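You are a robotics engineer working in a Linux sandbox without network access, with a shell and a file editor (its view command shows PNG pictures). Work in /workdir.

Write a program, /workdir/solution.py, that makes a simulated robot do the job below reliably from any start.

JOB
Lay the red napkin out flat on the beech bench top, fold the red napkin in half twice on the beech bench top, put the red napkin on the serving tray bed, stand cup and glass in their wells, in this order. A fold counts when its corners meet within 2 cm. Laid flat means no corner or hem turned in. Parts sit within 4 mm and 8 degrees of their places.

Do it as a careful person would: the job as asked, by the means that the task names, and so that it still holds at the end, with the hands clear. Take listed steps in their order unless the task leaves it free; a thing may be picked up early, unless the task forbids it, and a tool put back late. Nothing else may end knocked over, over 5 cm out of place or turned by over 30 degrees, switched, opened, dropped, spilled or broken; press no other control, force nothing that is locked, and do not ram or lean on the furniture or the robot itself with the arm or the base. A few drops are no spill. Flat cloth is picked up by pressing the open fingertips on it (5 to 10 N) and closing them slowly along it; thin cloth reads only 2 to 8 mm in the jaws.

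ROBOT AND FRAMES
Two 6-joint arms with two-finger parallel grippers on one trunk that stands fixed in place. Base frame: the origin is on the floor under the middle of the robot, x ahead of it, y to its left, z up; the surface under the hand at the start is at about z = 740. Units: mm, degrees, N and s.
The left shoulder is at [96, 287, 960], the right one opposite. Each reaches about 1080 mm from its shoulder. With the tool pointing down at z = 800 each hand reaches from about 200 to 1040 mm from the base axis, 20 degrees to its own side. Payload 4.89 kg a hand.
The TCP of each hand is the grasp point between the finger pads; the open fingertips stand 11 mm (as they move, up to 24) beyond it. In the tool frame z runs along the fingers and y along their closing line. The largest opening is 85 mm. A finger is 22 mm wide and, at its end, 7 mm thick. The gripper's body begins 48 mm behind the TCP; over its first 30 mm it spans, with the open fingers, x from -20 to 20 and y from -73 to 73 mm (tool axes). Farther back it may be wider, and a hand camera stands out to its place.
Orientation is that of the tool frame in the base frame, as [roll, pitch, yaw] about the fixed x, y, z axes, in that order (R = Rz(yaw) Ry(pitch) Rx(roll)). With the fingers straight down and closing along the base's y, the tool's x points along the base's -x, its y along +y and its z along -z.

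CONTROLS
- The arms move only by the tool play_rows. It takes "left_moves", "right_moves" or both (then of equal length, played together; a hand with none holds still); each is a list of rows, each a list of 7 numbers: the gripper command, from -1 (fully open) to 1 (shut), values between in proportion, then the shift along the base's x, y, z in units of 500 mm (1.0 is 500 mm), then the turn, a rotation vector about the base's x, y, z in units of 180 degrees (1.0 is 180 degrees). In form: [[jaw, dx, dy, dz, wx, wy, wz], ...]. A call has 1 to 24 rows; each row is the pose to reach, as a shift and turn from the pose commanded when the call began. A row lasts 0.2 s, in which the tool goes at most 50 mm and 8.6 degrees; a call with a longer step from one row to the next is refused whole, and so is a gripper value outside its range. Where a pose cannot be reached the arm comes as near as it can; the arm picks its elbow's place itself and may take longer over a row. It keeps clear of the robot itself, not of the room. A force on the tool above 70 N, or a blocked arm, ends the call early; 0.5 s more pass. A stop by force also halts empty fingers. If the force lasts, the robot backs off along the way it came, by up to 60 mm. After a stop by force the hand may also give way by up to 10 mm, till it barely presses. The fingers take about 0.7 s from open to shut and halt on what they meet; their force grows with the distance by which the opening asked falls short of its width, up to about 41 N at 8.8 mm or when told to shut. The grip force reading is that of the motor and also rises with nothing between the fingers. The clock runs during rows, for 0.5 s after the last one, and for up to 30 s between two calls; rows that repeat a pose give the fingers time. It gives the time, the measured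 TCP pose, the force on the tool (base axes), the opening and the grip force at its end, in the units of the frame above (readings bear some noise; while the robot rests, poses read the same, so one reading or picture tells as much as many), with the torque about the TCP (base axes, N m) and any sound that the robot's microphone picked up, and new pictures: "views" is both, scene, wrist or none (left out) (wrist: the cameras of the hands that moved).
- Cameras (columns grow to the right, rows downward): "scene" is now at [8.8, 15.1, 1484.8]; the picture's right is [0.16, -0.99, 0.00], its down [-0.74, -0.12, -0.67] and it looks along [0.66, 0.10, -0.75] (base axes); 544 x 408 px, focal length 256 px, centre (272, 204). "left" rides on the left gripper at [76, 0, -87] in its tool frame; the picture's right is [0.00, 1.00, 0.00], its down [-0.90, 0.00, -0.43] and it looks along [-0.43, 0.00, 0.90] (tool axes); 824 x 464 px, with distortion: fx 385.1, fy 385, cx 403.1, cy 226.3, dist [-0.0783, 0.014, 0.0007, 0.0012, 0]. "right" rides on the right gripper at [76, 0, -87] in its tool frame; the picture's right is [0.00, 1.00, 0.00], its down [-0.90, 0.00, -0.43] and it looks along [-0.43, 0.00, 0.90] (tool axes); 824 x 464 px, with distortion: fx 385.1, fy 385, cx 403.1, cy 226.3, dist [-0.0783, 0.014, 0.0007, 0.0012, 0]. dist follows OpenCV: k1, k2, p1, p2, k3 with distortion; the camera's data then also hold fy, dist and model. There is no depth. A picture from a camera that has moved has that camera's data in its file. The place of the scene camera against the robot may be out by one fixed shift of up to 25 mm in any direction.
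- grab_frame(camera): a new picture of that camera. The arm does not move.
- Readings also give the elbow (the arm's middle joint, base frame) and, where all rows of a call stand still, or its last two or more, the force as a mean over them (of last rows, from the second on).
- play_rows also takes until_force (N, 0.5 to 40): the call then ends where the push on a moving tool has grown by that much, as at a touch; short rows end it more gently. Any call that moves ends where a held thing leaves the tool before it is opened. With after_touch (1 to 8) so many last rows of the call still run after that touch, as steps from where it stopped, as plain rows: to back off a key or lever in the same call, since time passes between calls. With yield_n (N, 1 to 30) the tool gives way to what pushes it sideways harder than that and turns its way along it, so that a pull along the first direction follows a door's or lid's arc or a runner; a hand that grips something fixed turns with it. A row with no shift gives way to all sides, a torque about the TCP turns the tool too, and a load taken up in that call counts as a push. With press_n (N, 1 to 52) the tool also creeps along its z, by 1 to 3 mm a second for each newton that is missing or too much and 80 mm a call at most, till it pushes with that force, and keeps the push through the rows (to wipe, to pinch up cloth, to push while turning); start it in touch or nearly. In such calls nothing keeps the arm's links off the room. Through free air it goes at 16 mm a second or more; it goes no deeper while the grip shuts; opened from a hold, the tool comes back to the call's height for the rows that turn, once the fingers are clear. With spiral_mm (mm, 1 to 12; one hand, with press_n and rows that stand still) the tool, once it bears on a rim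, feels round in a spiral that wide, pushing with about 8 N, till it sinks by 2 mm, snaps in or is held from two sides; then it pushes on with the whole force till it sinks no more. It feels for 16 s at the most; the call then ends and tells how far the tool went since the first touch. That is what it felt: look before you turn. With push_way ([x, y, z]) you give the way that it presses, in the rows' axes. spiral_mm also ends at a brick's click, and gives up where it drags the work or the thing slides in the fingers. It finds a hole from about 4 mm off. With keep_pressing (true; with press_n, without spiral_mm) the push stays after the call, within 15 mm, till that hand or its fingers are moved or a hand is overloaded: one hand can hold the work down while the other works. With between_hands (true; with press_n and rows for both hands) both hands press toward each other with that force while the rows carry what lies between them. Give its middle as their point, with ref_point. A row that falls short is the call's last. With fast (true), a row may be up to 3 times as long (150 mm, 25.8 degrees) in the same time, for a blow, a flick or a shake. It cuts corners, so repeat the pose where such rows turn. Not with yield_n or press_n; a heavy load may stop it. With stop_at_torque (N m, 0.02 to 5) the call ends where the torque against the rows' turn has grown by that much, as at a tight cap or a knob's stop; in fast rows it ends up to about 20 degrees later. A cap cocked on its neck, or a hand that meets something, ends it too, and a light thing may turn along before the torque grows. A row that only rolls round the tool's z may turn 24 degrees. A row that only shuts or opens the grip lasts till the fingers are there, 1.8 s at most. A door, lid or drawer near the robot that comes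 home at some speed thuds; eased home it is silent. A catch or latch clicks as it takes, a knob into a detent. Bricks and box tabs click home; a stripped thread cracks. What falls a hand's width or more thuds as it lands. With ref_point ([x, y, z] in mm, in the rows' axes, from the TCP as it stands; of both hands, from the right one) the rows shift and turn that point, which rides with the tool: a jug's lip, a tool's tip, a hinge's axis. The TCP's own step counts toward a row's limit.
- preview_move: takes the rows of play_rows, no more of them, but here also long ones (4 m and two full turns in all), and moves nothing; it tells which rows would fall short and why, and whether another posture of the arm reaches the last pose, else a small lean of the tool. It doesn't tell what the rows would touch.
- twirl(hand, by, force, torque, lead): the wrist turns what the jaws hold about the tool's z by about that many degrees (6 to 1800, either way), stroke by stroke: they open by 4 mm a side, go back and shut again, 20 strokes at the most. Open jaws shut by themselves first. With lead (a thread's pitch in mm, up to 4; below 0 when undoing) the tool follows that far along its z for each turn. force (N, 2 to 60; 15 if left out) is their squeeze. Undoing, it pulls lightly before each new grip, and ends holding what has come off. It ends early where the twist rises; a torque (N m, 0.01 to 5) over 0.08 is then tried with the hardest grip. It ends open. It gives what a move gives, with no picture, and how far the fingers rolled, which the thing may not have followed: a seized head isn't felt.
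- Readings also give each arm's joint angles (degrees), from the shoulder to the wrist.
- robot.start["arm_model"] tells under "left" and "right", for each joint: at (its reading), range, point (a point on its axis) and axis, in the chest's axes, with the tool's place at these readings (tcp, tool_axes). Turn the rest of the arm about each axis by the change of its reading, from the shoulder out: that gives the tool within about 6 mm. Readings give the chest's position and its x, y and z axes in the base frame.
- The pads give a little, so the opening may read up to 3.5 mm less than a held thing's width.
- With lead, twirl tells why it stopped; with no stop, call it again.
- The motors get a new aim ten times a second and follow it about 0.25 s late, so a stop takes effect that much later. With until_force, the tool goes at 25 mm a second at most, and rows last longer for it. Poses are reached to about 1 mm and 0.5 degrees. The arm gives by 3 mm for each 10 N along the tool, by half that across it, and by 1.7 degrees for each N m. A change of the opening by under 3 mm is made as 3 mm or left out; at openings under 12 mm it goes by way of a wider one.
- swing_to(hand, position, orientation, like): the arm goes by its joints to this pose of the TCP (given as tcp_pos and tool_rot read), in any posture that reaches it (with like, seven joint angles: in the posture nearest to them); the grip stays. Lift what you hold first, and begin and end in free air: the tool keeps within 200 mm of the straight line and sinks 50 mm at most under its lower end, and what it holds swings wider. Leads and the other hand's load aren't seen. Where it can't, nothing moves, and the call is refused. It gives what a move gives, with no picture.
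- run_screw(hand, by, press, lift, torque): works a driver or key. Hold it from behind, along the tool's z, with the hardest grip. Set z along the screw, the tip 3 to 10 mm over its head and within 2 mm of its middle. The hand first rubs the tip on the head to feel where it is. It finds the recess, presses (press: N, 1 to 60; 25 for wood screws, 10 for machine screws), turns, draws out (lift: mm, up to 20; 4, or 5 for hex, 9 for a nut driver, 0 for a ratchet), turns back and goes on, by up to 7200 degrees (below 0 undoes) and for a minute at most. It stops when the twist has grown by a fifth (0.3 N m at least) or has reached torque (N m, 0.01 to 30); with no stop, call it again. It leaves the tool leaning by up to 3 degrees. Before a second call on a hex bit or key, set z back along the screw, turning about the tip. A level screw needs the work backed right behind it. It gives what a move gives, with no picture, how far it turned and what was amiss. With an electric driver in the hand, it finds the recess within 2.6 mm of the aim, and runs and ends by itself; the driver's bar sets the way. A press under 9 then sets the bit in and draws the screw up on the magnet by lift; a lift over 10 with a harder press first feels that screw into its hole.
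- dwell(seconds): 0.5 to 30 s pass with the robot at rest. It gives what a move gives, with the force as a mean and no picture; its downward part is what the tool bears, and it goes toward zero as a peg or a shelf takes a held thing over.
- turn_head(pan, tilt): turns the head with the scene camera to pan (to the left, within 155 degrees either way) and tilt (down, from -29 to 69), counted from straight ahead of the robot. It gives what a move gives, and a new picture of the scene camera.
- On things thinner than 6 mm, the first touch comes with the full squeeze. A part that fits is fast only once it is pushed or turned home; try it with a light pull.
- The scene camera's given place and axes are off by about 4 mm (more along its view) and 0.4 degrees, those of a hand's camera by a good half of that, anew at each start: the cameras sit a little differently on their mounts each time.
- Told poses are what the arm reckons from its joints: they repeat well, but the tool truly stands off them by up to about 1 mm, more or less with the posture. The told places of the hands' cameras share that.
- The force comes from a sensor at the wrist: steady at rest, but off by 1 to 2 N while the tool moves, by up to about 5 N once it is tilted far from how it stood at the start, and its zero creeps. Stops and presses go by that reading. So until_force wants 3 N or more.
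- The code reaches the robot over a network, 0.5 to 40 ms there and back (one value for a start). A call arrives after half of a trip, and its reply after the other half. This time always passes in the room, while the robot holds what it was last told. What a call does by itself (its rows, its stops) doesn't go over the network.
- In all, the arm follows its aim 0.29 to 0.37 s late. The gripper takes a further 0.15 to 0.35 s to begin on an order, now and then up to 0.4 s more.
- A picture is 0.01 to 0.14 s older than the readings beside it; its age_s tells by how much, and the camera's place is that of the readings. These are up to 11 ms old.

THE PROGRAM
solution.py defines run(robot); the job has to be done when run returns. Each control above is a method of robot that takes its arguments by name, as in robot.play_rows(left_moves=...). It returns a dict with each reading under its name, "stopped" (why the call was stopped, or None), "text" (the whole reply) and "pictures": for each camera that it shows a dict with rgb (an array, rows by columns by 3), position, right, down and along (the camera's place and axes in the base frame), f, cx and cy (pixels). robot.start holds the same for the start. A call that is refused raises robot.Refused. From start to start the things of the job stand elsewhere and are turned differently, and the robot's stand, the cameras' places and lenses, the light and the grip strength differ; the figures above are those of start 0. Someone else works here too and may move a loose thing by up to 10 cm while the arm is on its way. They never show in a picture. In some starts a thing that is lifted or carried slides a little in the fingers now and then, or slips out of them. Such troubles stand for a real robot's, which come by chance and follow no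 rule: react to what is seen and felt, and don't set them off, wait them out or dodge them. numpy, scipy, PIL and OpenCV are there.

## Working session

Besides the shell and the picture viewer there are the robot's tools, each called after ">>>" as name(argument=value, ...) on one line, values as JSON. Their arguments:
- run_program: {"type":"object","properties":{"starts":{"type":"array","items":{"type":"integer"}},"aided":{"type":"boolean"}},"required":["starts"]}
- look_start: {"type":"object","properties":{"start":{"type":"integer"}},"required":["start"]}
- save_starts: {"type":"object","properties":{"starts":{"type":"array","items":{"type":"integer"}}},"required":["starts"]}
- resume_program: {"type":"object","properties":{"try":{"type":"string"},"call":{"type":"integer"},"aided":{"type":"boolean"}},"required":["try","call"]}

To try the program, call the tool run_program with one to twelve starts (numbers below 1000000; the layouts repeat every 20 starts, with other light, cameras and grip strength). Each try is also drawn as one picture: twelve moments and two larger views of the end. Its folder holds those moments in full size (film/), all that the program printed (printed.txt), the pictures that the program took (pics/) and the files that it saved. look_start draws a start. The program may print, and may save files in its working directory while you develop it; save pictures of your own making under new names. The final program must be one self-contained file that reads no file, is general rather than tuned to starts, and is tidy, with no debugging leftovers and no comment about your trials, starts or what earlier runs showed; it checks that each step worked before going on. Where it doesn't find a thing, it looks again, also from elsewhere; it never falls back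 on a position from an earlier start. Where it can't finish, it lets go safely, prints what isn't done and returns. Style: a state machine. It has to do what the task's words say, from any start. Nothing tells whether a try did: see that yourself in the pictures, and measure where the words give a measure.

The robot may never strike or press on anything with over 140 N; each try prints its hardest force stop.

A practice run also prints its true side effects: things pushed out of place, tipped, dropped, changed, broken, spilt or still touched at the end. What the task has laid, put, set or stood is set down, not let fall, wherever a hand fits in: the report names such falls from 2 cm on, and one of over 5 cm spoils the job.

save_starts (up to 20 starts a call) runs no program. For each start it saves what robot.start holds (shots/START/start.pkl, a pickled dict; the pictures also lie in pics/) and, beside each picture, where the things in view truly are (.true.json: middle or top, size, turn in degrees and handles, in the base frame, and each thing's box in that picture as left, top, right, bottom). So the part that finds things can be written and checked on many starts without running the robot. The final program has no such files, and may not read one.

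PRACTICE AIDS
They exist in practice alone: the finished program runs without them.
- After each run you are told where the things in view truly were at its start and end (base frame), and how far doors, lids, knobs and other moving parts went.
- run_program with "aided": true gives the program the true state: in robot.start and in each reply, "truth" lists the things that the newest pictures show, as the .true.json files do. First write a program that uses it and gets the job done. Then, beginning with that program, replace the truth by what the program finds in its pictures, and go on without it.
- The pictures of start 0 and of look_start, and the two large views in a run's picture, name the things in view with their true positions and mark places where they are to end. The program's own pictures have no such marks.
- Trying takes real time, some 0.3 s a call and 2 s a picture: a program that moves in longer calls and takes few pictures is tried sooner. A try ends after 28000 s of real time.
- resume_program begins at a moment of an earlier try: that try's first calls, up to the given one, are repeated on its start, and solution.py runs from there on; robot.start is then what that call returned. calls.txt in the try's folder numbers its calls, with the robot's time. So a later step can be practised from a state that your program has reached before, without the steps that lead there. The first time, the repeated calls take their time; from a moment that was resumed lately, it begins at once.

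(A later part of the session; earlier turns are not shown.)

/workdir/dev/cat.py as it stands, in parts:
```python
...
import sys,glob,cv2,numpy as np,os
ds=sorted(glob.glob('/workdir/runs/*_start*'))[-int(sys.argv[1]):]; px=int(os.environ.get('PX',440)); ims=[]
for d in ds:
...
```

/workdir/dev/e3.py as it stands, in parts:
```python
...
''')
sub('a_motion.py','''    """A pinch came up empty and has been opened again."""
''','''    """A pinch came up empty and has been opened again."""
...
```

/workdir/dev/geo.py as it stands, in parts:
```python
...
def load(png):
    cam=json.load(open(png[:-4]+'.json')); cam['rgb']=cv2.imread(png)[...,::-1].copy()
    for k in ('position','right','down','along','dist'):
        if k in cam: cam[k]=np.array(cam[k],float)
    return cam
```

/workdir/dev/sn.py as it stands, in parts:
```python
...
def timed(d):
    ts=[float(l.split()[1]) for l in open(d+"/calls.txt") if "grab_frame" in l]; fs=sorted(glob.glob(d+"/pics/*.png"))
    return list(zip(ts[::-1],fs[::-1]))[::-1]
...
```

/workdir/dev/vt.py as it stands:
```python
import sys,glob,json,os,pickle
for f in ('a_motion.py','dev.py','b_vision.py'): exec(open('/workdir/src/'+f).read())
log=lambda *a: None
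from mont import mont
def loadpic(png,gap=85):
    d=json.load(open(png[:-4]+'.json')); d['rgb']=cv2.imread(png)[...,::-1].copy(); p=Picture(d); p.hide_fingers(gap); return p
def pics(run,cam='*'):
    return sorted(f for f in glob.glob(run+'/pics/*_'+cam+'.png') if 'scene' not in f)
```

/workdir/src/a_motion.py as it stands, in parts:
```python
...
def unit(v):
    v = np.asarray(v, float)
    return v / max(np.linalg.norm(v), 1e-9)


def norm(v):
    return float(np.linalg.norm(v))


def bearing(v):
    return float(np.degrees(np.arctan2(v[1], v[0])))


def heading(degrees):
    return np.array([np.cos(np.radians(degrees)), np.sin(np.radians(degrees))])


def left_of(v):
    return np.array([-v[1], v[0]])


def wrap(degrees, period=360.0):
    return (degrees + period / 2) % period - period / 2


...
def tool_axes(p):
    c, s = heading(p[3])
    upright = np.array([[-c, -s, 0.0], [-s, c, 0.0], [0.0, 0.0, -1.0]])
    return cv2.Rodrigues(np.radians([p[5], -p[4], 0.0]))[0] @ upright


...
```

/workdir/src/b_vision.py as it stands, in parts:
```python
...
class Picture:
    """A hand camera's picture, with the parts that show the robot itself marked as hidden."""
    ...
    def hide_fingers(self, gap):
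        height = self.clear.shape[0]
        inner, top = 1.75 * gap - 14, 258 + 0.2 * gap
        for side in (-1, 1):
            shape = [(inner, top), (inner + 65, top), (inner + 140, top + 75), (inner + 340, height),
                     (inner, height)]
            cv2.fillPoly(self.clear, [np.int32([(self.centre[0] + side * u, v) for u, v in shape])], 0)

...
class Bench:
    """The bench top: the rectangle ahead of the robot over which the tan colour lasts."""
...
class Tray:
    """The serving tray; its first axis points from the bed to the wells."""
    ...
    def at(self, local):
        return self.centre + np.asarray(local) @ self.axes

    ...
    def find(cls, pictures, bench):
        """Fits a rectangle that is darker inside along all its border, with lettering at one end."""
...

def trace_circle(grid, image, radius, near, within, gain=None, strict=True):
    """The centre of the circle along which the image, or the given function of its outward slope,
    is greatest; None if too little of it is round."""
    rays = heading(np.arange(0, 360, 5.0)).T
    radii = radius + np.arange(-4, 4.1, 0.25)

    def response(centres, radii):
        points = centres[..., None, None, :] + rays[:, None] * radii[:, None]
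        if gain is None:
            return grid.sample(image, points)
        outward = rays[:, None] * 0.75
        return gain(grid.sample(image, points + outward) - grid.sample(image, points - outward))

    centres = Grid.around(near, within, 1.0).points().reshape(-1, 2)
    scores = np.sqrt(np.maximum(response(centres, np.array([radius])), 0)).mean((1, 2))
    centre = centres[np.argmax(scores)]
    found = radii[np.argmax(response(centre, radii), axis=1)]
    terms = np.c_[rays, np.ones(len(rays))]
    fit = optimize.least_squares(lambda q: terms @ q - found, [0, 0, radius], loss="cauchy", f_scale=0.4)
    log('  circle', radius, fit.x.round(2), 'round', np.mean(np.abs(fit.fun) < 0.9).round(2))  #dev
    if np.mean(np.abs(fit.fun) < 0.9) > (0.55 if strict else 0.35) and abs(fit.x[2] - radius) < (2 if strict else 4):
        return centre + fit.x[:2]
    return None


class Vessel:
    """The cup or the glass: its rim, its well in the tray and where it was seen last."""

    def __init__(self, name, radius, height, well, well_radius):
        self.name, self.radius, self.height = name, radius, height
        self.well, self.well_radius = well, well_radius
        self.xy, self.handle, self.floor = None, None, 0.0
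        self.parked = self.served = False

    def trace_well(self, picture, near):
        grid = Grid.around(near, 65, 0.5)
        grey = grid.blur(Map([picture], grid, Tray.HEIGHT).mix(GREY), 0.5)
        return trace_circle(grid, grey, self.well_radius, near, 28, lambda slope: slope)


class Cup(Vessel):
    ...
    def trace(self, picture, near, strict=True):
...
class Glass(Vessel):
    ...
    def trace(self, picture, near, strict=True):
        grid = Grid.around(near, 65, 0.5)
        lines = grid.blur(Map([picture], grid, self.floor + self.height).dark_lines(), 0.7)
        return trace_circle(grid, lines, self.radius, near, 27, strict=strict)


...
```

```bash
cd /workdir/dev; cat fd.py; cat fb.py; grep -hE '^T (FOLD1|corner|both|near|down|spine|pinned|freed|FOLD2|held|towgrip|towlift|unpinned|towed|SERVED)' ../runs/108_start2007/log.txt | cut -c1-150
```

```text
# fd.py runs...: offset of the near bottom corner from the near top one, stage by stage (u along, v across, z)
import sys,glob,numpy as np
def U(v): return v/np.linalg.norm(v)
for run in sys.argv[1:]:
  for d in sorted(glob.glob(f'/workdir/runs/{run}_start*')):
    seq=[]
    for l in open(d+'/log.txt'):
        if l.startswith('T ') and '[[' in l:
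            tag=l.split()[1]; oc=np.array(eval(l[l.index('[['):l.index(']]')+2]),float)
            if tag=='flat': seq=[]
            seq.append((tag,oc))
            if tag=='freed':
                F=[o for t,o in seq if t=='FOLD1']; o=F[0]
                D=np.linalg.norm(o[:,None]-o,axis=-1)+999*np.eye(4); mate=D.argmin(1); top=[0,1] if mate[0]==3 else [0,3]
                if (o[top,1]-o[mate[top],1]).sum()>0: top=list(mate[top])
                near,far=sorted(top,key=lambda t:F[-1][t,0]); s=''
                for t,o in seq:
                    if t in('FOLD1','corner','both','near','down','spine','pinned','freed'):
                        if t=='FOLD1':
                            al=U((o[far]+o[mate[far]]-o[near]-o[mate[near]])[:2]); ac=np.array([-al[1],al[0]]); ac*=np.sign(ac[0]); ax=np.array([al,ac])
                        v=o[mate[near]]-o[near]; s+=' %s(%.0f,%.0f,%.0f)'%(t[:2],*(ax@v[:2]),v[2])
                print(run,d[-4:],'R' if al[1]<0 else 'L',s)
# fb.py run [starts]: corner errors per stage in the strip's own axes (u along, v across, z), relative to L1
import sys,glob,re,numpy as np
from scipy.spatial.distance import pdist
run=sys.argv[1]; TAGS=__import__('os').environ.get('TAGS','down,freed,FOLD2,towgrip,released,SERVED').split(',')
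def U(v): return v/np.linalg.norm(v)
for d in sorted(glob.glob(f'/workdir/runs/{run}_start*'),key=lambda d:int(d.split('start')[1])):
    s=d.split('start')[1]
    if len(sys.argv)>2 and s not in sys.argv[2:]: continue
    L=None; quad=None; tow=None
    for l in open(d+'/log.txt'):
        w=l.split()
        if w[0]=='variant': print('---',s,{k:v for k,v in eval(l[8:]).items() if k not in('limit','setbacks','stop','recall','layout','mount','vessels','at')})
        if w[0]=='SETBACK': print('   !',l[8:90].strip())
        if l.startswith('tow '): tow=float(w[-1])
        if l.startswith('pre-turn'): pre=float(w[-1]); ax=ax@np.array([[np.cos(np.radians(pre)),np.sin(np.radians(pre))],[-np.sin(np.radians(pre)),np.cos(np.radians(pre))]])
        if not l.startswith('T ') or '[[' not in l: continue
        oc=np.array(eval(l[l.index('[['):l.index(']]')+2]),float); tag=w[1]
        if tag=='flat': flat=oc; L=None; first=None; print('  flat t',w[3],'sides',np.linalg.norm(oc[:,:2]-np.roll(oc[:,:2],-1,0),axis=1).round(),'diag',round(np.linalg.norm(oc[0]-oc[2])-np.linalg.norm(oc[1]-oc[3])),'z',oc[:,2]-740,end=' ')
        if tag=='FOLD1':
            f1=oc
            if first is None:
                first=oc; D=np.linalg.norm(oc[:,None]-oc,axis=-1)+999*np.eye(4); mate=D.argmin(1)
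                top=[0,1] if mate[0]==3 else [0,3]
                if (oc[top,1]-oc[mate[top],1]).sum()>0: top=list(mate[top])
                print('F1 top-bottom',[(oc[t]-oc[mate[t]]).astype(int).tolist() for t in sorted(top,key=lambda t:oc[t,1])])
        if tag=='corner':
            near,far=sorted(top,key=lambda t:f1[t,0]); L=[mate[far],far,near,mate[near]]
            al=U((f1[far]+f1[mate[far]]-f1[near]-f1[mate[near]])[:2]); ac=np.array([-al[1],al[0]]); ac*=np.sign(ac[0]); ax=np.array([al,ac]); turned=False
        if tag=='towed':
            c,sn=np.cos(np.radians(tow)),np.sin(np.radians(tow)); ax=ax@np.array([[c,sn],[-sn,c]])
        if tag in TAGS and L is not None:
            o=oc[L[0]]; f=lambda k:'(%3.0f,%3.0f,%3.0f)'%(*(ax@(oc[L[k]]-o)[:2]),oc[L[k],2]-o[2])
            print(f'   {tag:9} z{o[2]-740:3.0f}',f(1),f(2),f(3),'max %.0f xy %.0f'%(pdist(oc).max(),pdist(oc[:,:2]).max()))
T FOLD1 t 251.0 [[404, 186, 745], [403, 183, 745], [404, -172, 741], [402, -168, 741]] open 0.52 top 757.0 pairs [  3.2   4.5 358. ]
T FOLD1 t 268.8 [[300, 59, 712], [297, 57, 720], [601, -112, 741], [598, -112, 741]] open 0.51 top 757.0 pairs [  3.    8.8 348.5]
T corner t 280.8 [[292, 57, 765], [297, 54, 768], [602, -112, 741], [598, -112, 741]] open 0.51 top 772.0 pairs [  4.    6.6 353.9]
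T both t 293.4 [[300, 72, 775], [305, 69, 778], [594, -107, 741], [590, -107, 741]] open 0.49 top 782.0 pairs [  4.    6.6 345.9]
T near t 302.0 [[582, -82, 805], [570, -76, 806], [592, -107, 741], [590, -107, 741]] open 0.26 top 807.0 pairs [ 2.  13.5 75.3]
T down t 303.5 [[604, -95, 776], [592, -88, 778], [592, -107, 741], [590, -107, 741]] open 0.26 top 780.0 pairs [ 2.  14.  41.6]
T spine t 307.8 [[600, -101, 775], [588, -94, 778], [589, -108, 741], [587, -109, 741]] open 0.26 top 780.0 pairs [ 2.2 14.2 39.9]
T pinned t 310.9 [[600, -101, 775], [588, -93, 778], [589, -108, 741], [587, -109, 741]] open 0.26 top 780.0 pairs [ 2.2 14.7 40.3]
T freed t 316.9 [[579, -116, 745], [583, -107, 742], [589, -109, 741], [587, -109, 741]] open 0.26 top 768.0 pairs [ 2.   4.6 12.8]
T FOLD2 t 328.9 [[580, -117, 745], [584, -108, 742], [589, -109, 741], [587, -109, 741]] open 0.26 top 767.0 pairs [ 2.   3.3 12.7]
T held t 341.4 [[580, -116, 742], [585, -108, 741], [589, -109, 741], [587, -109, 740]] open 0.26 top 767.0 pairs [ 2.2  2.4 11.4]
T towgrip t 356.2 [[581, -116, 742], [585, -107, 741], [589, -109, 741], [587, -109, 740]] open 0.21 top 779.0 pairs [ 2.2  3.  10.7]
T towlift t 357.4 [[581, -116, 742], [585, -107, 741], [589, -109, 741], [587, -109, 740]] open 0.2 top 807.0 pairs [ 2.2  3.  10.7]
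T unpinned t 361.5 [[582, -115, 741], [586, -105, 742], [590, -106, 741], [588, -106, 741]] open 0.2 top 807.0 pairs [ 2.   2.4 12. ]
T towed t 371.3 [[476, 511, 747], [490, 516, 748], [488, 514, 747], [486, 516, 747]] open 0.21 top 794.0 pairs [ 2.8  3.  14.9]
T SERVED t 377.8 [[476, 513, 748], [491, 518, 748], [489, 516, 747], [487, 518, 747]] open 0.23 top 790.0 pairs [ 2.8  3.  15.8]
```

View /workdir/runs/109_start3006/film.png

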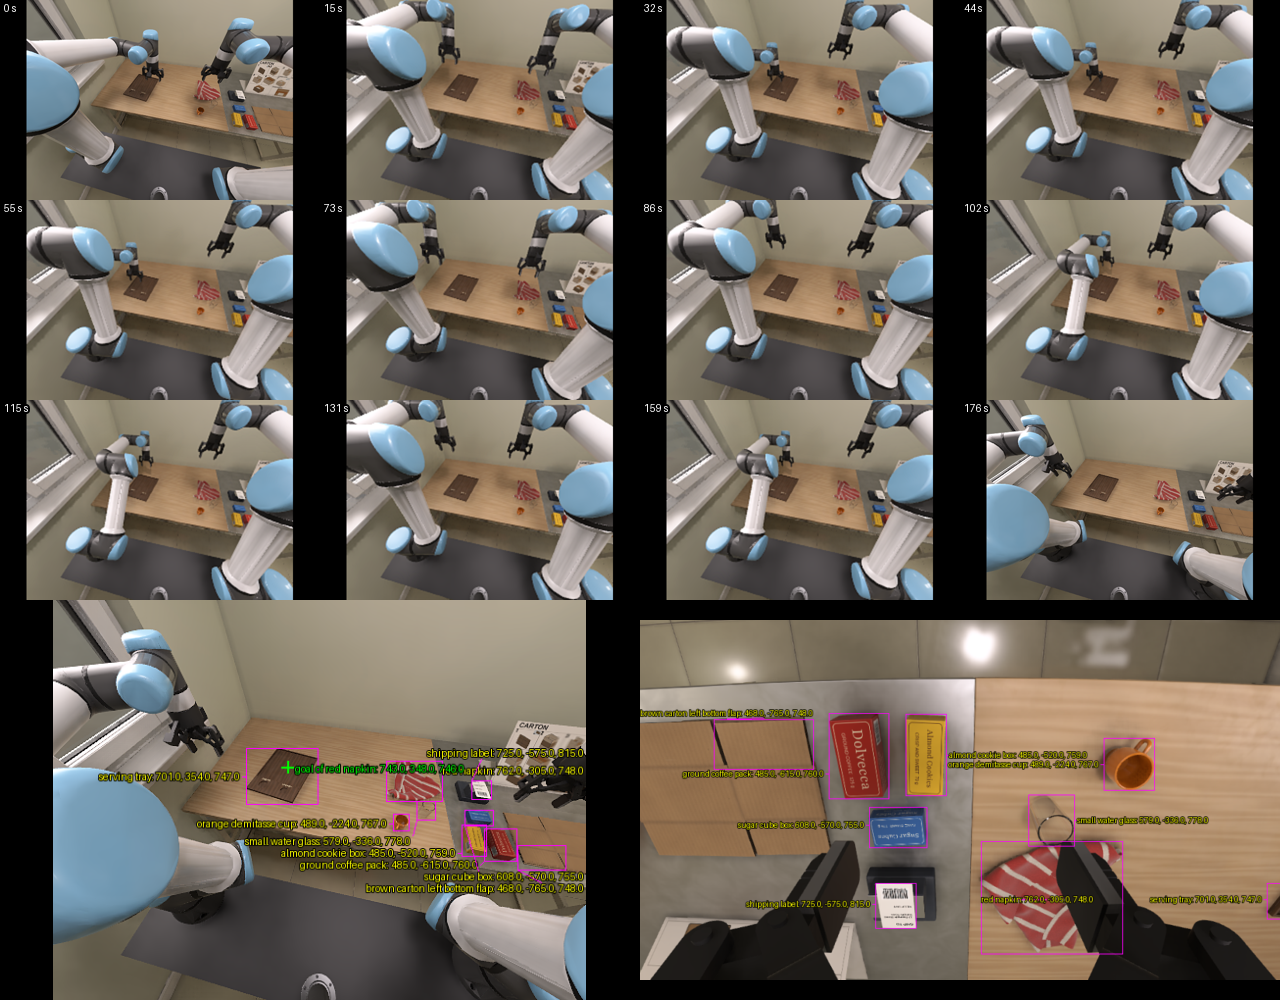

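```bash
cd /workdir/dev; cat > w1.py <<'EOF'
from sn import *
log=print
d='/workdir/runs/109_start3006'
fs=sorted(glob.glob(d+'/pics/*.png')); print([os.path.basename(f) for f in fs[:16]])
tray=Tray((701,354),171)
P=[loadpic(f) for f in fs[3:7]]
b=Bench(P); t=Tray.find(P,b); print(t.centre,t.yaw)
ims=[]
for f in fs[7:9]+fs[13:14]:
    p=loadpic(f)
    for v in (Cup(),Glass()):
        print(os.path.basename(f),v.name,tray.at(v.well),v.trace_well(p,t.at(v.well)))
    ims.append(cv2.imread(f))
cv2.imwrite('m.png',np.vstack([ims[0],ims[2]]))
EOF
python3 w1.py; TAGS=near,down,freed,FOLD2,towed,SERVED python3 fb.py 108 | grep -v flat
```

```text
['000_left.png', '000_right.png', '000_scene.png', '002_left.png', '003_right.png', '005_left.png', '006_right.png', '009_left.png', '011_left.png', '015_left.png', '016_right.png', '018_left.png', '019_right.png', '022_left.png', '024_left.png', '028_left.png']
[694. 358.] 172
009_left.png cup [574.3918885  315.32977759] [575.57039194 315.58267116]
009_left.png glass [592.53828644 429.90162509] [592.38876158 425.95982888]
011_left.png cup [574.3918885  315.32977759] None
011_left.png glass [592.53828644 429.90162509] None
022_left.png cup [574.3918885  315.32977759] [575.37491426 315.51280072]
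022_left.png glass [592.53828644 429.90162509] [592.29309559 426.0156209 ]
--- 2003 {}
   ! the cup was not found
   ! the glass has moved
   ! the glass is not where it was
   near      z  1 (  4,  1,  0) (-41, 15, 63) (-29, 15, 63) max 79 xy 47
   down      z  1 (  5,  1,  0) (-15, 19, 35) ( -2, 17, 35) max 45 xy 28
   freed     z  1 (  5,  1,  0) ( -8,  7, 11) (  2,  5, 11) max 19 xy 15
   FOLD2     z  1 (  5, -1,  0) ( -6,  6,  3) (  3,  4,  2) max 13 xy 13
   FOLD2     z  1 (  4,  0,  0) ( -6,  6,  2) (  2, -5,  2) max 14 xy 14
   towed     z  7 (  4,  0,  0) ( -5, 10,  2) ( -4, -4,  1) max 15 xy 15
--- 2004 {}
   near      z  1 (  2,  1,  0) (-40, 13, 67) (-25, 14, 66) max 80 xy 43
   down      z  1 (  0,  1,  0) (-15, 14, 37) (  2, 10, 35) max 42 xy 20
   freed     z  1 (  2,  1,  0) (-16, -2, 17) (  2, -9, 11) max 25 xy 19
   FOLD2     z  1 (  2,  1,  0) (-12, -6,  4) (  7,-11,  0) max 20 xy 20
   towed     z  7 (  2,  2,  0) (  1, -2,  1) ( 11, -9,  0) max 14 xy 14
   SERVED    z  7 (  2,  2,  1) (  0, -2,  1) ( 10, -8,  0) max 13 xy 13
--- 2005 {}
   near      z  1 (  1,  0,  0) (-30, 13, 62) (-18, 13, 60) max 70 xy 33
   down      z  1 (  1,  0,  0) ( -5, 19, 35) (  7, 19, 32) max 40 xy 21
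   freed     z  1 (  2,  1,  0) (-15,  9, 21) ( -2,  3, 22) max 28 xy 19
   FOLD2     z  1 (  2,  1,  0) ( -7,  4,  1) (  8, -0,  0) max 16 xy 16
   towed     z  7 ( -1,  1,  1) (-10,  5,  2) (  5, -0,  0) max 16 xy 16
   SERVED    z  7 ( -1,  1,  1) (-10,  5,  2) (  4, -0,  0) max 15 xy 15
--- 2006 {}
   near      z 14 ( 13,  1,-10) (-29,  5, 53) (-28,  6, 52) max 76 xy 43
   down      z 13 ( 11,  1,-11) ( -7,  8, 26) ( -6,  8, 25) max 42 xy 19
   freed     z  9 (  9,  0, -7) ( -5,  2, 24) (  3,  3, 20) max 34 xy 14
--- 2007 {}
   near      z  1 (  2,  1,  0) (-33, 17, 65) (-19, 18, 64) max 75 xy 38
   down      z  1 (  2,  1,  0) ( -8, 18, 37) (  6, 17, 35) max 42 xy 19
   freed     z  1 (  2,  1,  0) ( -4, -0,  1) ( -4,-10,  4) max 13 xy 12
   FOLD2     z  1 (  2,  1,  0) ( -3, -1,  1) ( -2,-10,  4) max 13 xy 12
   towed     z  7 (  3,  1,  0) (  2,  4,  1) ( -0,-11,  0) max 15 xy 15
   SERVED    z  7 (  3,  1,  0) (  2,  4,  1) ( -1,-12,  1) max 16 xy 16
--- 2008 {}
   near      z  5 ( -8, -3, -4) (-32,  5, 61) (-48,  4, 65) max 81 xy 49
   down      z  5 ( -8, -3, -4) ( -7, -0, 32) (-23,  0, 37) max 44 xy 23
   freed     z  5 ( -6,  0, -4) ( -8, -3,  0) (-16, -8,  9) max 20 xy 18
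   FOLD2     z  1 ( -6,  0,  0) ( -1, -4,  0) (-14,-10,  7) max 18 xy 17
   FOLD2     z  3 ( -6, -1, -2) ( -2, -4,  0) (-14,-11,  5) max 18 xy 17
   towed     z 10 ( -5, -6, -3) (  0, -4,  0) (-13,-10,  3) max 17 xy 16
   SERVED    z 10 ( -6, -4, -3) (  0, -3, -1) (-13,-10,  3) max 17 xy 16
--- 2010 {}
--- 2011 {}
--- 2012 {}
   ! the glass has moved
   ! the glass is not where it was
   near      z  9 ( -1, -0,  0) (-39,  4, 60) (-36, 20, 42) max 72 xy 41
   down      z  9 ( -1, -0,  0) ( -8,  6, 32) ( -4, 21, 14) max 33 xy 22
   freed     z  3 ( -1, -0,  0) ( -4,-11,  2) (  2,  7, 13) max 21 xy 18
   FOLD2     z  3 ( -2, -1,  0) (  4, -8,  3) (  3,  4,  6) max 13 xy 13
   FOLD2     z  3 ( -2, -1,  0) (  4, -8,  3) (  4,  4,  5) max 12 xy 12
   towed     z  7 ( -4,  1,  1) (  4, -5,  3) ( -3,  1,  6) max 10 xy 10
--- 2015 {}
   ! the cup has moved
   ! the cup is not where it was
   near      z  1 (  3,  1,  0) (-43,  7, 62) (-24,  4, 63) max 77 xy 46
   down      z  1 (  2,  0,  1) (-23, 17, 36) ( -5, 11, 37) max 46 xy 30
   freed     z  1 (  2,  0,  1) ( -9,  1,  5) (  1, -2,  1) max 12 xy 11
   FOLD2     z  1 (  2,  0,  0) ( -6,  1,  2) (  2, -4,  0) max 10 xy 9
   towed     z  7 (  2, -0,  0) ( -1,  5,  2) (  5, -3,  0) max 11 xy 10
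   SERVED    z  7 (  2, -0,  0) ( -2,  5,  2) (  4, -4,  0) max 10 xy 10
--- 2016 {}
   near      z  1 (  2,  1,  0) (-37, 13, 66) (-22, 14, 65) max 78 xy 41
   down      z  1 (  3,  1,  0) (-14, 11, 37) (  2,  9, 37) max 42 xy 20
   freed     z  1 (  3,  1,  0) (-14, -6,  2) ( -2,-15,  2) max 18 xy 18
   FOLD2     z  1 (  3,  1,  0) (-11, -7,  1) (  1,-14,  0) max 16 xy 16
   towed     z  7 (  1,  1,  0) (-19, -5,  1) ( -5,-17,  0) max 20 xy 20
   SERVED    z  7 (  1,  2,  0) (-19, -5,  1) ( -5,-15,  0) max 21 xy 21
--- 2018 {}
   ! the fingers closed on nothing
   ! the fingers closed on nothing
   ! the fingers closed on nothing
```

View /workdir/dev/m.png

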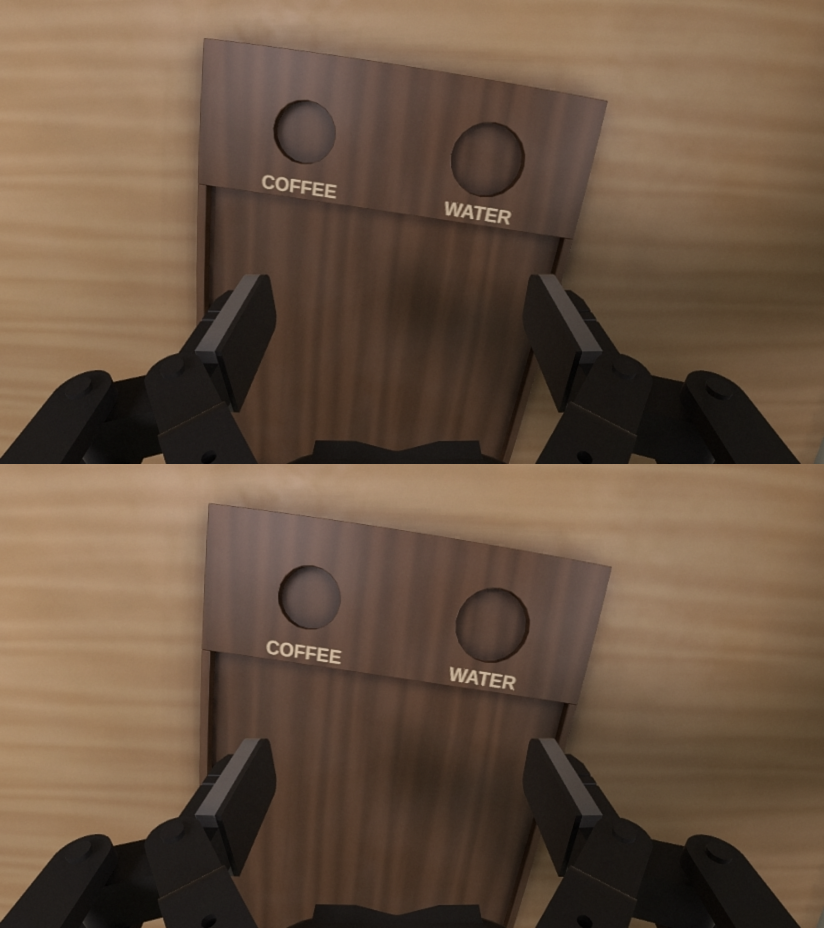

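```bash
cd /workdir/dev; cat > w2.py <<'EOF'
from sn import *
from scipy.spatial.distance import pdist
E={3000:((738,437),-54,[[718,316,747],[711,340,750],[713,329,747],[711,329,747]]),
3002:((607,645),-79,[[538,542,747],[541,551,749],[539,547,747],[535,550,747]]),
3003:((692,284),126,[[662,159,747],[669,179,749],[671,169,747],[670,170,747]]),
3004:((683,524),253,[[575,471,747],[586,478,749],[572,479,747],[570,484,747]]),
3005:((690,414),264,[[585,351,752],[596,360,749],[587,351,747],[586,354,747]]),
3007:((530,625),-69,[[475,512,747],[474,533,749],[471,524,748],[469,523,747]]),
3008:((636,135),146,[[661,19,749],[664,25,749],[663,25,752],[655,20,754]]),
3009:((630,531),202,[[583,416,748],[576,439,749],[575,428,748],[575,424,747]]),
3010:((783,185),79,[[676,121,747],[690,138,749],[678,133,747],[673,136,747]]),
3011:((601,233),168,[[496,174,748],[503,173,748],[492,171,753],[504,184,764]])}
for s,(c,yaw,oc) in E.items():
    oc=np.array(oc,float); o=bearing(oc[:,:2].mean(0)-c); o+=wrap(yaw+45-o,90); sd=-1 if s not in(3008,3011) else 1
    al=heading(o-45*sd); ac=-sd*left_of(al); ax=np.array([al,ac])
    print(s,[(ax@(q-oc[3])[:2]).round().tolist()+[q[2]-oc[3,2]] for q in oc[:3]],'max',pdist(oc).max().round(1))
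R=[]
def log(*a):
    if a[0]=='  circle': R.append(a[2])
import re
TR={3000:(763,410,-54),3001:(535,301,117),3002:(621,603,-79),3003:(659,323,126),3004:(673,481,253),3005:(689,369,264),3006:(701,354,171),3007:(549,585,-69),3008:(596,158,146),3009:(590,518,202),3010:(793,230,79),3011:(556,239,168)}
G={3000:(605,-230),3001:(412,-319),3002:(570,-237),3003:(535,-236),3004:(626,-195),3005:(536,-266),3007:(496,-167),3008:(407,-362),3009:(481,-285),3010:(581,-387),3011:(443,-357)}
src=open('/workdir/src/b_vision.py').read()
exec(src[src.index('def trace_circle'):src.index('class Vessel')].replace('fit.x.round(2)','fit.x'))
for s,(x,y,yaw) in TR.items():
    d=f'/workdir/runs/109_start{s}'; fs=sorted(glob.glob(d+'/pics/*.png'))[7:]; t=Tray((x,y),yaw); cup,gl=Cup(),Glass()
    p=loadpic(fs[0]); a,b=[v.trace_well(p,t.at(v.well)) for v in (cup,gl)]
    if a is None or b is None: print(s,'none'); continue
    h=p.origin[2]-754; out='%d spacing e %.1f |'%(s,h*(116/norm(a-b)-1))
    if s!=3006:
        for f in fs[1:5]:
            p=loadpic(f); gl.trace_well(p,t.at(gl.well)); out+=' %.2f@%.0f'%(R[-1][2],p.origin[2]-754)
        out+=' | right'
        for f in fs[5:9]:
            p=loadpic(f); gl.trace(p,np.array(G[s],float)); out+=' %.2f@%.0f'%(R[-1][2],p.origin[2]-816)
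    print(out)
EOF
python3 w2.py; python3 fd.py 108 105 104 103
```

```text
3000 [[15.0, -2.0, np.float64(0.0)], [-9.0, 6.0, np.float64(3.0)], [1.0, 2.0, np.float64(0.0)]] max 25.2
3002 [[8.0, 1.0, np.float64(0.0)], [0.0, 6.0, np.float64(2.0)], [4.0, 3.0, np.float64(0.0)]] max 9.7
3003 [[4.0, -13.0, np.float64(0.0)], [-8.0, 4.0, np.float64(2.0)], [1.0, 0.0, np.float64(0.0)]] max 21.3
3004 [[11.0, 9.0, np.float64(0.0)], [1.0, 17.0, np.float64(2.0)], [4.0, 3.0, np.float64(0.0)]] max 17.2
3005 [[3.0, -1.0, np.float64(5.0)], [-7.0, 9.0, np.float64(2.0)], [3.0, 1.0, np.float64(0.0)]] max 14.5
3007 [[12.0, 2.0, np.float64(0.0)], [-8.0, 8.0, np.float64(2.0)], [-0.0, 2.0, np.float64(1.0)]] max 21.1
3008 [[-3.0, -6.0, np.float64(-5.0)], [-9.0, -5.0, np.float64(-5.0)], [-9.0, -4.0, np.float64(-2.0)]] max 11.4
3009 [[10.0, 4.0, np.float64(1.0)], [-14.0, 7.0, np.float64(2.0)], [-4.0, 1.0, np.float64(1.0)]] max 24.1
3010 [[14.0, 6.0, np.float64(0.0)], [-5.0, 16.0, np.float64(2.0)], [2.0, 5.0, np.float64(0.0)]] max 22.1
3011 [[6.0, -11.0, np.float64(-16.0)], [-1.0, -11.0, np.float64(-16.0)], [9.0, -15.0, np.float64(-11.0)]] max 20.8
108 2003 R  FO(-7,-1,-1) FO(-5,1,-6) FO(-3,2,-8) co(-8,-1,-3) bo(-9,-0,-3) ne(13,0,0) do(13,-2,0) sp(12,-1,-1) pi(13,-2,-1) fr(10,-1,0)
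108 2004 R  FO(-2,-0,0) FO(-2,-1,-2) co(-6,0,-3) bo(-6,0,-3) ne(15,0,-1) do(17,-3,-2) sp(18,-3,-1) pi(18,-3,-1) fr(18,-7,-6)
108 2005 R  FO(-3,-0,-1) FO(-3,2,-3) co(-5,1,-3) bo(-6,0,-3) ne(13,0,-2) do(13,0,-3) sp(13,0,-2) pi(13,-1,-2) fr(13,-5,1)
108 2006 R  FO(-7,5,1) FO(-6,3,2) co(-6,1,-1) bo(-6,0,-1) ne(1,0,-1) do(1,0,-1) sp(1,0,-2) pi(1,0,-2) fr(8,1,-4)
108 2007 R  FO(-3,1,0) FO(2,3,-8) co(-6,0,-3) bo(-6,0,-3) ne(13,1,-1) do(14,-0,-2) sp(14,-0,-3) pi(14,-1,-3) fr(1,-10,3)
108 2008 L  FO(5,-2,-3) FO(5,-3,4) co(10,-2,8) bo(11,-2,8) ne(-17,-1,4) do(-16,0,5) sp(-17,-1,5) pi(-17,-0,5) fr(-8,-6,9)
108 2012 L  FO(-0,-2,-1) FO(7,2,-7) co(1,20,-18) bo(1,20,-19) ne(4,16,-18) do(4,15,-18) sp(4,16,-18) pi(4,16,-18) fr(6,17,11)
108 2015 R  FO(-2,2,1) FO(-0,2,-5) co(-5,1,-4) bo(-5,2,-3) ne(19,-3,1) do(18,-6,1) sp(19,-6,0) pi(19,-5,0) fr(10,-3,-4)
108 2016 R  FO(-4,-0,-1) FO(-1,3,-5) co(-5,-1,-3) bo(-5,-1,-2) ne(16,1,-1) do(16,-2,0) sp(16,-2,0) pi(16,-2,0) fr(12,-8,0)
105 2001 R  FO(-8,1,2) FO(-5,4,-12) co(-8,-1,-2) bo(-8,-1,-3) ne(16,-0,-2) do(16,-1,-3) sp(16,-1,-2) pi(16,-1,-2) fr(17,-0,-3)
105 2002 R  FO(-11,-2,0) FO(-5,1,-19) co(-12,-3,-2) bo(-12,-3,-2) ne(17,-1,-1) do(17,-2,-2) sp(17,-2,-2) pi(17,-2,-2) fr(5,-9,-2)
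105 2003 R  FO(-11,1,0) FO(-6,5,-14) co(-12,-2,-3) bo(-12,-2,-3) ne(17,-1,-1) do(19,-5,0) sp(19,-5,0) pi(19,-5,0) fr(12,-1,-1)
105 2009 R  FO(-9,-0,1) FO(-3,4,-19) co(-11,-1,-3) bo(-12,-2,-3) ne(15,-1,-1) do(17,-3,-1) sp(17,-3,-1) pi(17,-3,-1) fr(16,-7,3)
105 2011 L  FO(12,-1,1) FO(19,3,4) co(28,13,-60) bo(25,5,-71) ne(-170,119,-22) do(-163,119,18) sp(-162,120,18) pi(-161,120,18) fr(-171,122,40)
105 2013 R  FO(-8,-1,1) FO(-3,2,-15) co(-10,-1,-3) bo(-10,-2,-3) ne(16,-2,0) do(17,-4,0) sp(17,-4,0) pi(17,-4,0) fr(7,-6,-2)
105 2018 L  FO(2,18,0) FO(-5,12,7) co(-1,23,-21) bo(-5,23,-22) ne(-135,59,-54) do(-135,58,-28) sp(-137,60,-28) pi(-137,60,-28) fr(-149,65,-9)
104 2000 R  FO(-8,-0,3) FO(-5,1,-9) co(-10,-1,-3) bo(-11,-1,-3) ne(16,-0,-1) do(16,-4,-1) sp(16,-2,-1) pi(17,-3,-1) fr(10,-4,-3)
104 2001 R  FO(-10,-0,6) FO(-8,0,-1) co(-10,-1,-4) bo(-10,-1,-4) ne(18,1,-3) do(17,-2,-3) sp(17,-1,-3) pi(17,-1,-3) fr(21,-4,-20)
104 2002 R  FO(-4,-3,0) FO(-3,-4,-8) co(-8,0,-4) bo(-8,0,-3) ne(15,2,-1) do(17,-1,-2) sp(16,-0,-3) pi(16,-0,-3) fr(16,-4,-5)
104 2003 R  FO(-9,-1,5) FO(-6,-1,-9) co(-9,-2,-2) bo(-9,-2,-3) ne(14,-0,-1) do(14,-1,-2) sp(14,-1,-2) pi(14,-1,-2) fr(8,-4,-9)
104 2006 R  FO(-10,-0,-1) FO(-1,8,-18) co(-13,-2,-4) bo(-12,-2,-3) ne(19,1,-3) do(19,-1,-4) sp(19,-1,-4) pi(19,-2,-4) fr(29,2,2)
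104 2007 R  FO(-7,1,1) FO(5,8,-28) co(-11,1,-5) bo(-11,1,-5) ne(18,2,-5) do(18,-0,-6) sp(18,-0,-6) pi(18,-0,-5) fr(20,4,-5)
104 2008 L  FO(22,-31,11) FO(28,-29,-2) FO(24,-33,0) co(22,5,20) bo(26,1,17) ne(-26,-12,5) do(-28,-10,6) sp(-28,-9,7) pi(-28,-9,7) fr(-33,-8,-2)
104 2009 R  FO(-7,1,2) FO(-4,3,-10) co(-10,-0,-4) bo(-10,-1,-4) ne(18,-1,-2) do(19,-3,-2) sp(18,-2,-2) pi(18,-3,-2) fr(20,2,-1)
104 2011 L  FO(10,-0,0) FO(12,1,2) co(14,20,-17) bo(14,20,-16) ne(-7,13,-15) do(-6,15,-14) sp(-6,15,-14) pi(-6,15,-14) fr(-10,19,8)
103 2005 R  FO(-8,2,4) FO(-8,0,-2) co(-11,-1,-3) bo(-11,-1,-4) ne(18,1,-2) do(18,-1,-4) sp(17,-1,-3) pi(17,-1,-3) fr(5,5,-3)
103 2009 R  FO(-8,-0,2) FO(-1,3,-22) co(-11,-1,-4) bo(-11,-1,-4) ne(17,2,-3) do(18,-1,-4) sp(18,-1,-4) pi(18,-1,-4) fr(16,-5,-1)
103 2011 L  FO(1,19,-5) FO(-8,15,9) co(-9,0,-4) bo(-9,-1,-4) ne(8,2,-3) do(9,1,-3) sp(8,2,-3) pi(8,2,-3) fr(4,5,-6)
103 2013 R  FO(-11,2,-1) FO(-4,8,-18) co(-13,1,-6) bo(-14,0,-5) ne(18,2,-4) do(18,0,-5) sp(19,1,-5) pi(18,1,-5) fr(19,4,-10)
Traceback (most recent call last):
  File "/workdir/dev/w2.py", line 32, in <module>
    p=loadpic(f); gl.trace_well(p,t.at(gl.well)); out+=' %.2f@%.0f'%(R[-1][2],p.origin[2]-754)
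                                                                     ~^^^^
IndexError: list index out of range
```

```bash
cd /workdir/dev; sed -i "s/^src=open.*/src=open('\/workdir\/src\/b_vision.py').read()/; s/^def log(\*a):/def log(*a):/" w2.py; python3 - <<'EOF'
s=open('/workdir/dev/w2.py').read()
s=s.replace("exec(src[src.index('def trace_circle')","exec(src[src.index('def trace_circle')").replace(".replace('fit.x.round(2)','fit.x'))",".replace('fit.x.round(2)','fit.x'))").replace("R.append(a[2])","R.append(a[2])")
s=s.replace("if a[0]=='  circle': R.append(a[2])","if a[0]=='  circle': R.append(a[2])")
open('/workdir/dev/w2.py','w').write(s)
EOF
grep -n "log('  circle" ../src/b_vision.py; cat > w3.py <<'EOF'
import sys,glob,json,os
for f in ('a_motion.py','dev.py','b_vision.py'): exec(open('/workdir/src/'+f).read())
R=[]
def log(*a):
    if a[0]=='  circle': R.append(a[2])
def loadpic(png,gap=85):
    d=json.load(open(png[:-4]+'.json')); d['rgb']=cv2.imread(png)[...,::-1].copy(); p=Picture(d); p.hide_fingers(gap); return p
s=open('w2.py').read(); exec(s[s.index('TR={'):s.index('src=')]); exec(s[s.index('for s,(x,y,yaw) in TR'):])
EOF
python3 w3.py; cat > f9.py <<'EOF'
import sys,glob,re
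exec(open('/workdir/src/a_motion.py').read())
def oc(l): return np.array(eval(l[l.index('[['):l.index(']]')+2]),float)
for run in sys.argv[1:]:
  for d in sorted(glob.glob(f'/workdir/runs/{run}_start*')):
    L=open(d+'/log.txt').read().split('\n')
    for i,l in enumerate(L):
        if l.startswith('T flat'): flat=oc(l)
        if l.startswith('T FOLD1'): f1=oc(l)
        if l.startswith('T both'):
            both=oc(l); pl=L[i-1]
        if l.startswith('landed'):
            down=oc(L[i-1]); near=np.argsort(f1[:,0])[:2]
            P=[[np.array(eval(x)) for x in re.findall(r'\| [lr] (\[[^\]]*\])',q)] for q in (pl,l)]
            k=int(np.argmax([norm(p[4:]) for p in P[0]]))
            out=''
            for o,PP in ((both,P[0]),(down,P[1])):
                p=PP[k]; A=tool_axes(p); out+=' |'+''.join(' '+str(((o[n]-p[:3])@A).round().astype(int).tolist()) for n in sorted(near))
            print(run,d[-4:],'LR'[k],sorted(near.tolist()),out)
EOF
python3 f9.py 108 105 103; python3 fb.py 108 | grep flat; python3 fb.py 105 | grep flat
```

```text
228:    log('  circle', radius, fit.x.round(2), 'round', np.mean(np.abs(fit.fun) < 0.9).round(2))  #dev
3000 spacing e 0.6 | 23.28@190 23.51@339 23.64@339 23.65@190 | right 25.23@191 25.05@340 25.16@341 25.37@190
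3001 spacing e 1.5 | 23.27@190 23.53@340 23.53@340 23.43@190 | right 25.01@190 24.86@340 24.98@341 25.12@190
3002 spacing e -1.2 | 23.42@190 23.57@340 23.62@340 23.79@190 | right 23.72@191 24.15@340 24.19@340 23.74@190
3003 spacing e -1.6 | 23.29@190 23.68@340 23.63@340 23.81@190 | right 24.64@190 24.64@341 24.72@341 24.63@190
3004 spacing e 1.3 | 23.22@190 23.41@340 23.54@340 23.52@189 | right 24.51@190 24.61@341 24.68@341 24.51@191
3005 spacing e 2.5 | 22.88@190 23.08@340 23.41@340 23.24@190 | right 24.74@190 24.79@340 24.80@340 24.75@191
3006 spacing e 9.2 |
3007 spacing e 1.0 | 23.16@189 23.37@340 23.51@339 23.44@190 | right 24.56@191 24.63@340 24.85@341 24.65@191
3008 spacing e 2.9 | 23.06@190 23.39@339 23.35@340 23.22@189 | right 23.96@190 24.29@341 24.37@340 24.04@191
3009 spacing e 2.1 | 22.91@190 23.31@340 23.33@340 23.26@190 | right 24.60@190 24.62@341 24.69@340 24.65@191
3010 spacing e 2.0 | 22.76@191 23.30@339 23.27@340 23.20@190 | right 24.97@191 24.83@340 24.89@340 24.97@191
3011 spacing e -0.7 | 23.52@190 23.57@340 23.62@340 23.70@190 | right 24.88@190 24.80@341 24.85@340 24.86@191
108 2003 R [0, 1]  | [-5, 0, -29] [4, 0, -33] | [-7, 0, -28] [7, -1, -30]
108 2004 R [0, 1]  | [-11, 0, -30] [-5, -1, -34] | [-15, -1, -31] [2, 0, -33]
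108 2005 R [0, 1]  | [-11, 0, -25] [-6, -1, -28] | [-15, 0, -24] [-3, 0, -29]
108 2006 R [0, 3]  | [-4, 0, -32] [1, 1, -34] | [-2, 0, -32] [-2, 0, -33]
108 2007 R [0, 1]  | [-15, 0, -29] [-10, -1, -33] | [-18, 0, -29] [-4, -1, -33]
108 2008 L [0, 3]  | [-11, 0, -30] [-1, 0, -40] | [-12, 1, -32] [3, 0, -38]
108 2012 L [2, 3]  | [-13, 0, -38] [-5, -1, -11] | [-6, -1, -35] [-7, -1, -11]
108 2015 R [0, 1]  | [-5, 0, -33] [0, 0, -37] | [-9, -1, -32] [10, -1, -31]
108 2016 R [0, 1]  | [-11, 0, -31] [-5, -1, -33] | [-14, 1, -32] [2, -1, -33]
105 2001 R [0, 1]  | [-11, 0, -23] [-2, -1, -27] | [-15, 0, -22] [1, 0, -26]
105 2002 R [0, 1]  | [-13, 0, -23] [-1, -1, -25] | [-16, 1, -23] [1, 0, -26]
105 2003 R [0, 1]  | [-3, 0, -31] [9, 0, -34] | [-7, -1, -30] [13, -1, -30]
105 2009 R [0, 1]  | [-10, 0, -30] [1, 0, -34] | [-12, 0, -30] [5, 0, -31]
105 2011 L [2, 3]  | [-25, 1, -19] [0, -48, 33] | [-21, -1, -17] [161, -76, 25]
105 2013 R [0, 1]  | [-9, 0, -30] [1, -1, -34] | [-13, 0, -30] [5, 0, -30]
105 2018 L [2, 3]  | [-11, -3, -36] [-7, -3, -4] | [-5, 1, -39] [140, -3, 3]
103 2005 R [0, 1]  | [-11, 1, -25] [-1, 0, -29] | [-14, -1, -24] [3, 0, -29]
103 2009 R [0, 1]  | [-11, 0, -29] [0, -1, -34] | [-15, -1, -29] [3, 0, -34]
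103 2011 L [2, 3]  | [-5, 0, -13] [-14, 0, -8] | [-8, 0, -13] [-16, 0, -9]
103 2013 R [0, 1]  | [-11, 0, -24] [2, 0, -31] | [-14, 0, -24] [3, 0, -31]
  flat t 285.6 sides [356. 354. 357. 354.] diag 6 z [1. 1. 1. 1.] F1 top-bottom [[1, -5, 0], [1, -7, 1]]
  flat t 242.1 sides [354. 350. 358. 349.] diag -5 z [1. 1. 1. 1.] F1 top-bottom [[1, -2, 0], [0, -2, 0]]
  flat t 223.2 sides [354. 351. 358. 352.] diag -5 z [1. 1. 1. 1.] F1 top-bottom [[1, -2, 0], [0, -3, 1]]
  flat t 344.0 sides [354. 354. 354. 352.] diag 13 z [ 1. 12.  1.  1.] F1 top-bottom [[1, -13, -10], [-5, -7, -1]]
  flat t 217.5 sides [355. 353. 359. 351.] diag -4 z [1. 1. 1. 1.] F1 top-bottom [[2, -4, 0], [-1, -3, 0]]
  flat t 268.6 sides [351. 350. 354. 352.] diag -2 z [ 1. 10.  4.  1.] F1 top-bottom [[2, -5, 3], [-3, -7, -4]]
  flat t 283.6 sides [353. 351. 354. 345.] diag -14 z [1. 3. 1. 1.] F1 top-bottom [[2, 0, 1], [0, -1, 0]]
  flat t 247.3 sides [354. 353. 359. 350.] diag -4 z [1. 1. 1. 1.] F1 top-bottom [[2, -3, 0], [-2, -2, -1]]
  flat t 245.5 sides [355. 353. 360. 352.] diag -3 z [1. 1. 1. 1.] F1 top-bottom [[2, -2, 0], [0, -4, 1]]
  flat t 310.8 sides [356. 352. 358. 350.] diag -6 z [1. 1. 1. 1.] F1 top-bottom [[1, -1, 0], [1, -3, 1]]
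  flat t 341.0 sides [357. 346. 359. 347.] diag 12 z [1. 5. 1. 1.] F1 top-bottom [[-9, -24, -3], [-32, -26, -3]]
  flat t 220.2 sides [349. 350. 358. 337.] diag 16 z [1. 1. 1. 1.] F1 top-bottom [[2, -14, 0], [-1, -8, -2]]
  flat t 220.2 sides [351. 348. 355. 342.] diag 18 z [1. 1. 1. 1.] F1 top-bottom [[1, -13, -1], [2, -11, 0]]
  flat t 243.5 sides [356. 348. 354. 340.] diag 20 z [1. 1. 1. 1.] F1 top-bottom [[2, -12, 0], [-1, -11, 0]]
  flat t 221.3 sides [354. 349. 356. 345.] diag 15 z [1. 1. 1. 1.] F1 top-bottom [[-8, -8, 0], [0, -11, -3]]
  flat t 292.7 sides [343. 349. 356. 352.] diag 29 z [ 1. 21.  1.  1.] F1 top-bottom [[-3, -24, -17], [0, -9, 1]]
  flat t 195.1 sides [352. 350. 354. 339.] diag 18 z [1. 1. 1. 1.] F1 top-bottom [[2, -13, -1], [0, -9, -1]]
  flat t 266.3 sides [352. 353. 356. 336.] diag 20 z [3. 1. 1. 1.] F1 top-bottom [[1, -12, -1], [-1, -9, -3]]
  flat t 203.1 sides [351. 350. 354. 341.] diag 20 z [1. 1. 1. 1.] F1 top-bottom [[1, -15, 0], [1, -8, -1]]
  flat t 223.4 sides [353. 351. 357. 339.] diag 26 z [3. 1. 1. 1.] F1 top-bottom [[0, -20, 0], [-1, -18, -1]]
  flat t 257.4 sides [353. 349. 356. 338.] diag 15 z [1. 1. 1. 1.] F1 top-bottom [[-18, -3, 0], [1, 0, 1]]
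```

```bash
cd /workdir/dev; cat > g1.py <<'EOF'
import sys,glob,re
exec(open('/workdir/src/a_motion.py').read())
def oc(l): return np.array(eval(l[l.index('[['):l.index(']]')+2]),float)
rows=[]
for d in sorted(glob.glob('/workdir/runs/*_start*')):
    if int(d.split('/')[-1][:3])<80: continue
    try: L=open(d+'/log.txt').read().split('\n')
    except: continue
    flat=None
    for l in L:
        if l.startswith('T flat') and '[[' in l: flat=oc(l)
        if l.startswith('T FOLD1') and flat is not None and '[[' in l:
            f=oc(l); c=flat[:,:2]-flat[:,:2].mean(0); d02=unit(c[0]-c[2]); hand=np.sign(d02[0]*d02[1])
            diag=norm(c[0]-c[2])-norm(c[1]-c[3])
            left=np.argsort(-f[:,1])[:2]; right=np.argsort(f[:,1])[:2]
            tb=[]
            for pr in (left,right):
                top,bot=sorted(pr,key=lambda k:flat[k,0]); tb.append((f[top]-f[bot])[:2].astype(int).tolist())
            rows.append((hand,d[14:],round(bearing(d02)),round(diag),tb)); flat=None
print(sum(r[0]>0 for r in rows),sum(r[0]<0 for r in rows))
for r in rows:
    if r[0]<0 or r[3]<5: print(r)
print('hand+ diag mean',np.mean([r[3] for r in rows if r[0]>0]))
EOF
python3 g1.py | cut -c1-110; for s in 2004 2005 2007 2008 2012 2006 2011; do python3 - <<EOF
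import numpy as np
o=''
for l in open('/workdir/runs/108_start$s/log.txt'):
    if l.startswith('== ') and l.split()[1] in('relay','open_heap','square_up','smooth_corners','draw_out'): o+=' '+l.split()[1][:3]
    if l.startswith('T inspected') and '[[' in l:
        c=np.array(eval(l[l.index('[['):l.index(']]')+2]),float)[:,:2]; a=c[0]-c[2]; b=c[1]-c[3]
        o+=' (%d|%d %s)'%(np.linalg.norm(a),np.linalg.norm(b),'+' if a[0]*a[1]>0 else '-')
print($s,o)
EOF
done
```

```text
47 6
(np.float64(-1.0), '102_start2000', -48, 26, [[1, -1], [25, 0]])
(np.float64(-1.0), '103_start2000', -47, 19, [[-131, 97], [-60, -127]])
(np.float64(-1.0), '103_start2002', 131, 11, [[-2, 9], [-1, 18]])
(np.float64(1.0), '103_start2011', 44, 3, [[-4, -6], [-19, -1]])
(np.float64(1.0), '104_start2001', 44, 4, [[0, -10], [2, -11]])
(np.float64(1.0), '104_start2005', 44, 4, [[-1, -7], [1, -9]])
(np.float64(-1.0), '105_start2008', 134, 29, [[0, 9], [3, 24]])
(np.float64(1.0), '108_start2004', 46, -5, [[0, -2], [1, -2]])
(np.float64(1.0), '108_start2005', 45, -5, [[0, -3], [1, -2]])
(np.float64(-1.0), '108_start2006', 135, 13, [[5, 7], [-1, 13]])
(np.float64(1.0), '108_start2007', 46, -4, [[-1, -3], [2, -4]])
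(np.float64(-1.0), '108_start2008', -31, -2, [[3, 7], [-2, 5]])
(np.float64(1.0), '108_start2012', 45, -14, [[0, -1], [2, 0]])
(np.float64(1.0), '108_start2015', 46, -4, [[-2, -2], [2, -3]])
(np.float64(1.0), '108_start2016', 45, -3, [[0, -4], [2, -2]])
(np.float64(1.0), '108_start2018', 49, -6, [[1, -3], [1, -1]])
hand+ diag mean 12.787234042553191
2004  (102|91 -) ope (103|90 +) ope (478|373 +) rel (494|482 +) smo (502|483 +) squ (496|501 +)
2005  (103|99 -) ope (396|377 +) rel (497|483 +) smo (501|485 +) squ (497|502 +)
2007  (98|102 -) ope (375|384 +) rel (498|486 +) smo (502|488 +) squ (499|503 +)
2008  (91|96 -) ope (375|295 +) rel (423|417 +) rel (492|479 -) smo (500|492 -) squ (496|498 -)
2012  (105|99 -) ope (103|98 +) ope (395|375 +) rel (492|481 +) smo (502|485 +) squ (489|502 +) squ
2006  (117|105 -) ope (384|320 +) rel (492|466 +) smo (498|472 +) squ (491|490 +) rel (492|484 -) smo (497|499 -) squ (506|493 -)
2011  (94|95 -) ope (375|356 +) rel (494|485 +) rel (491|463 +) rel (491|487 +) smo (502|497 +) squ (490|503 +) rel (492|493 +) smo (493|499 +) rel (489|493 +) smo
```

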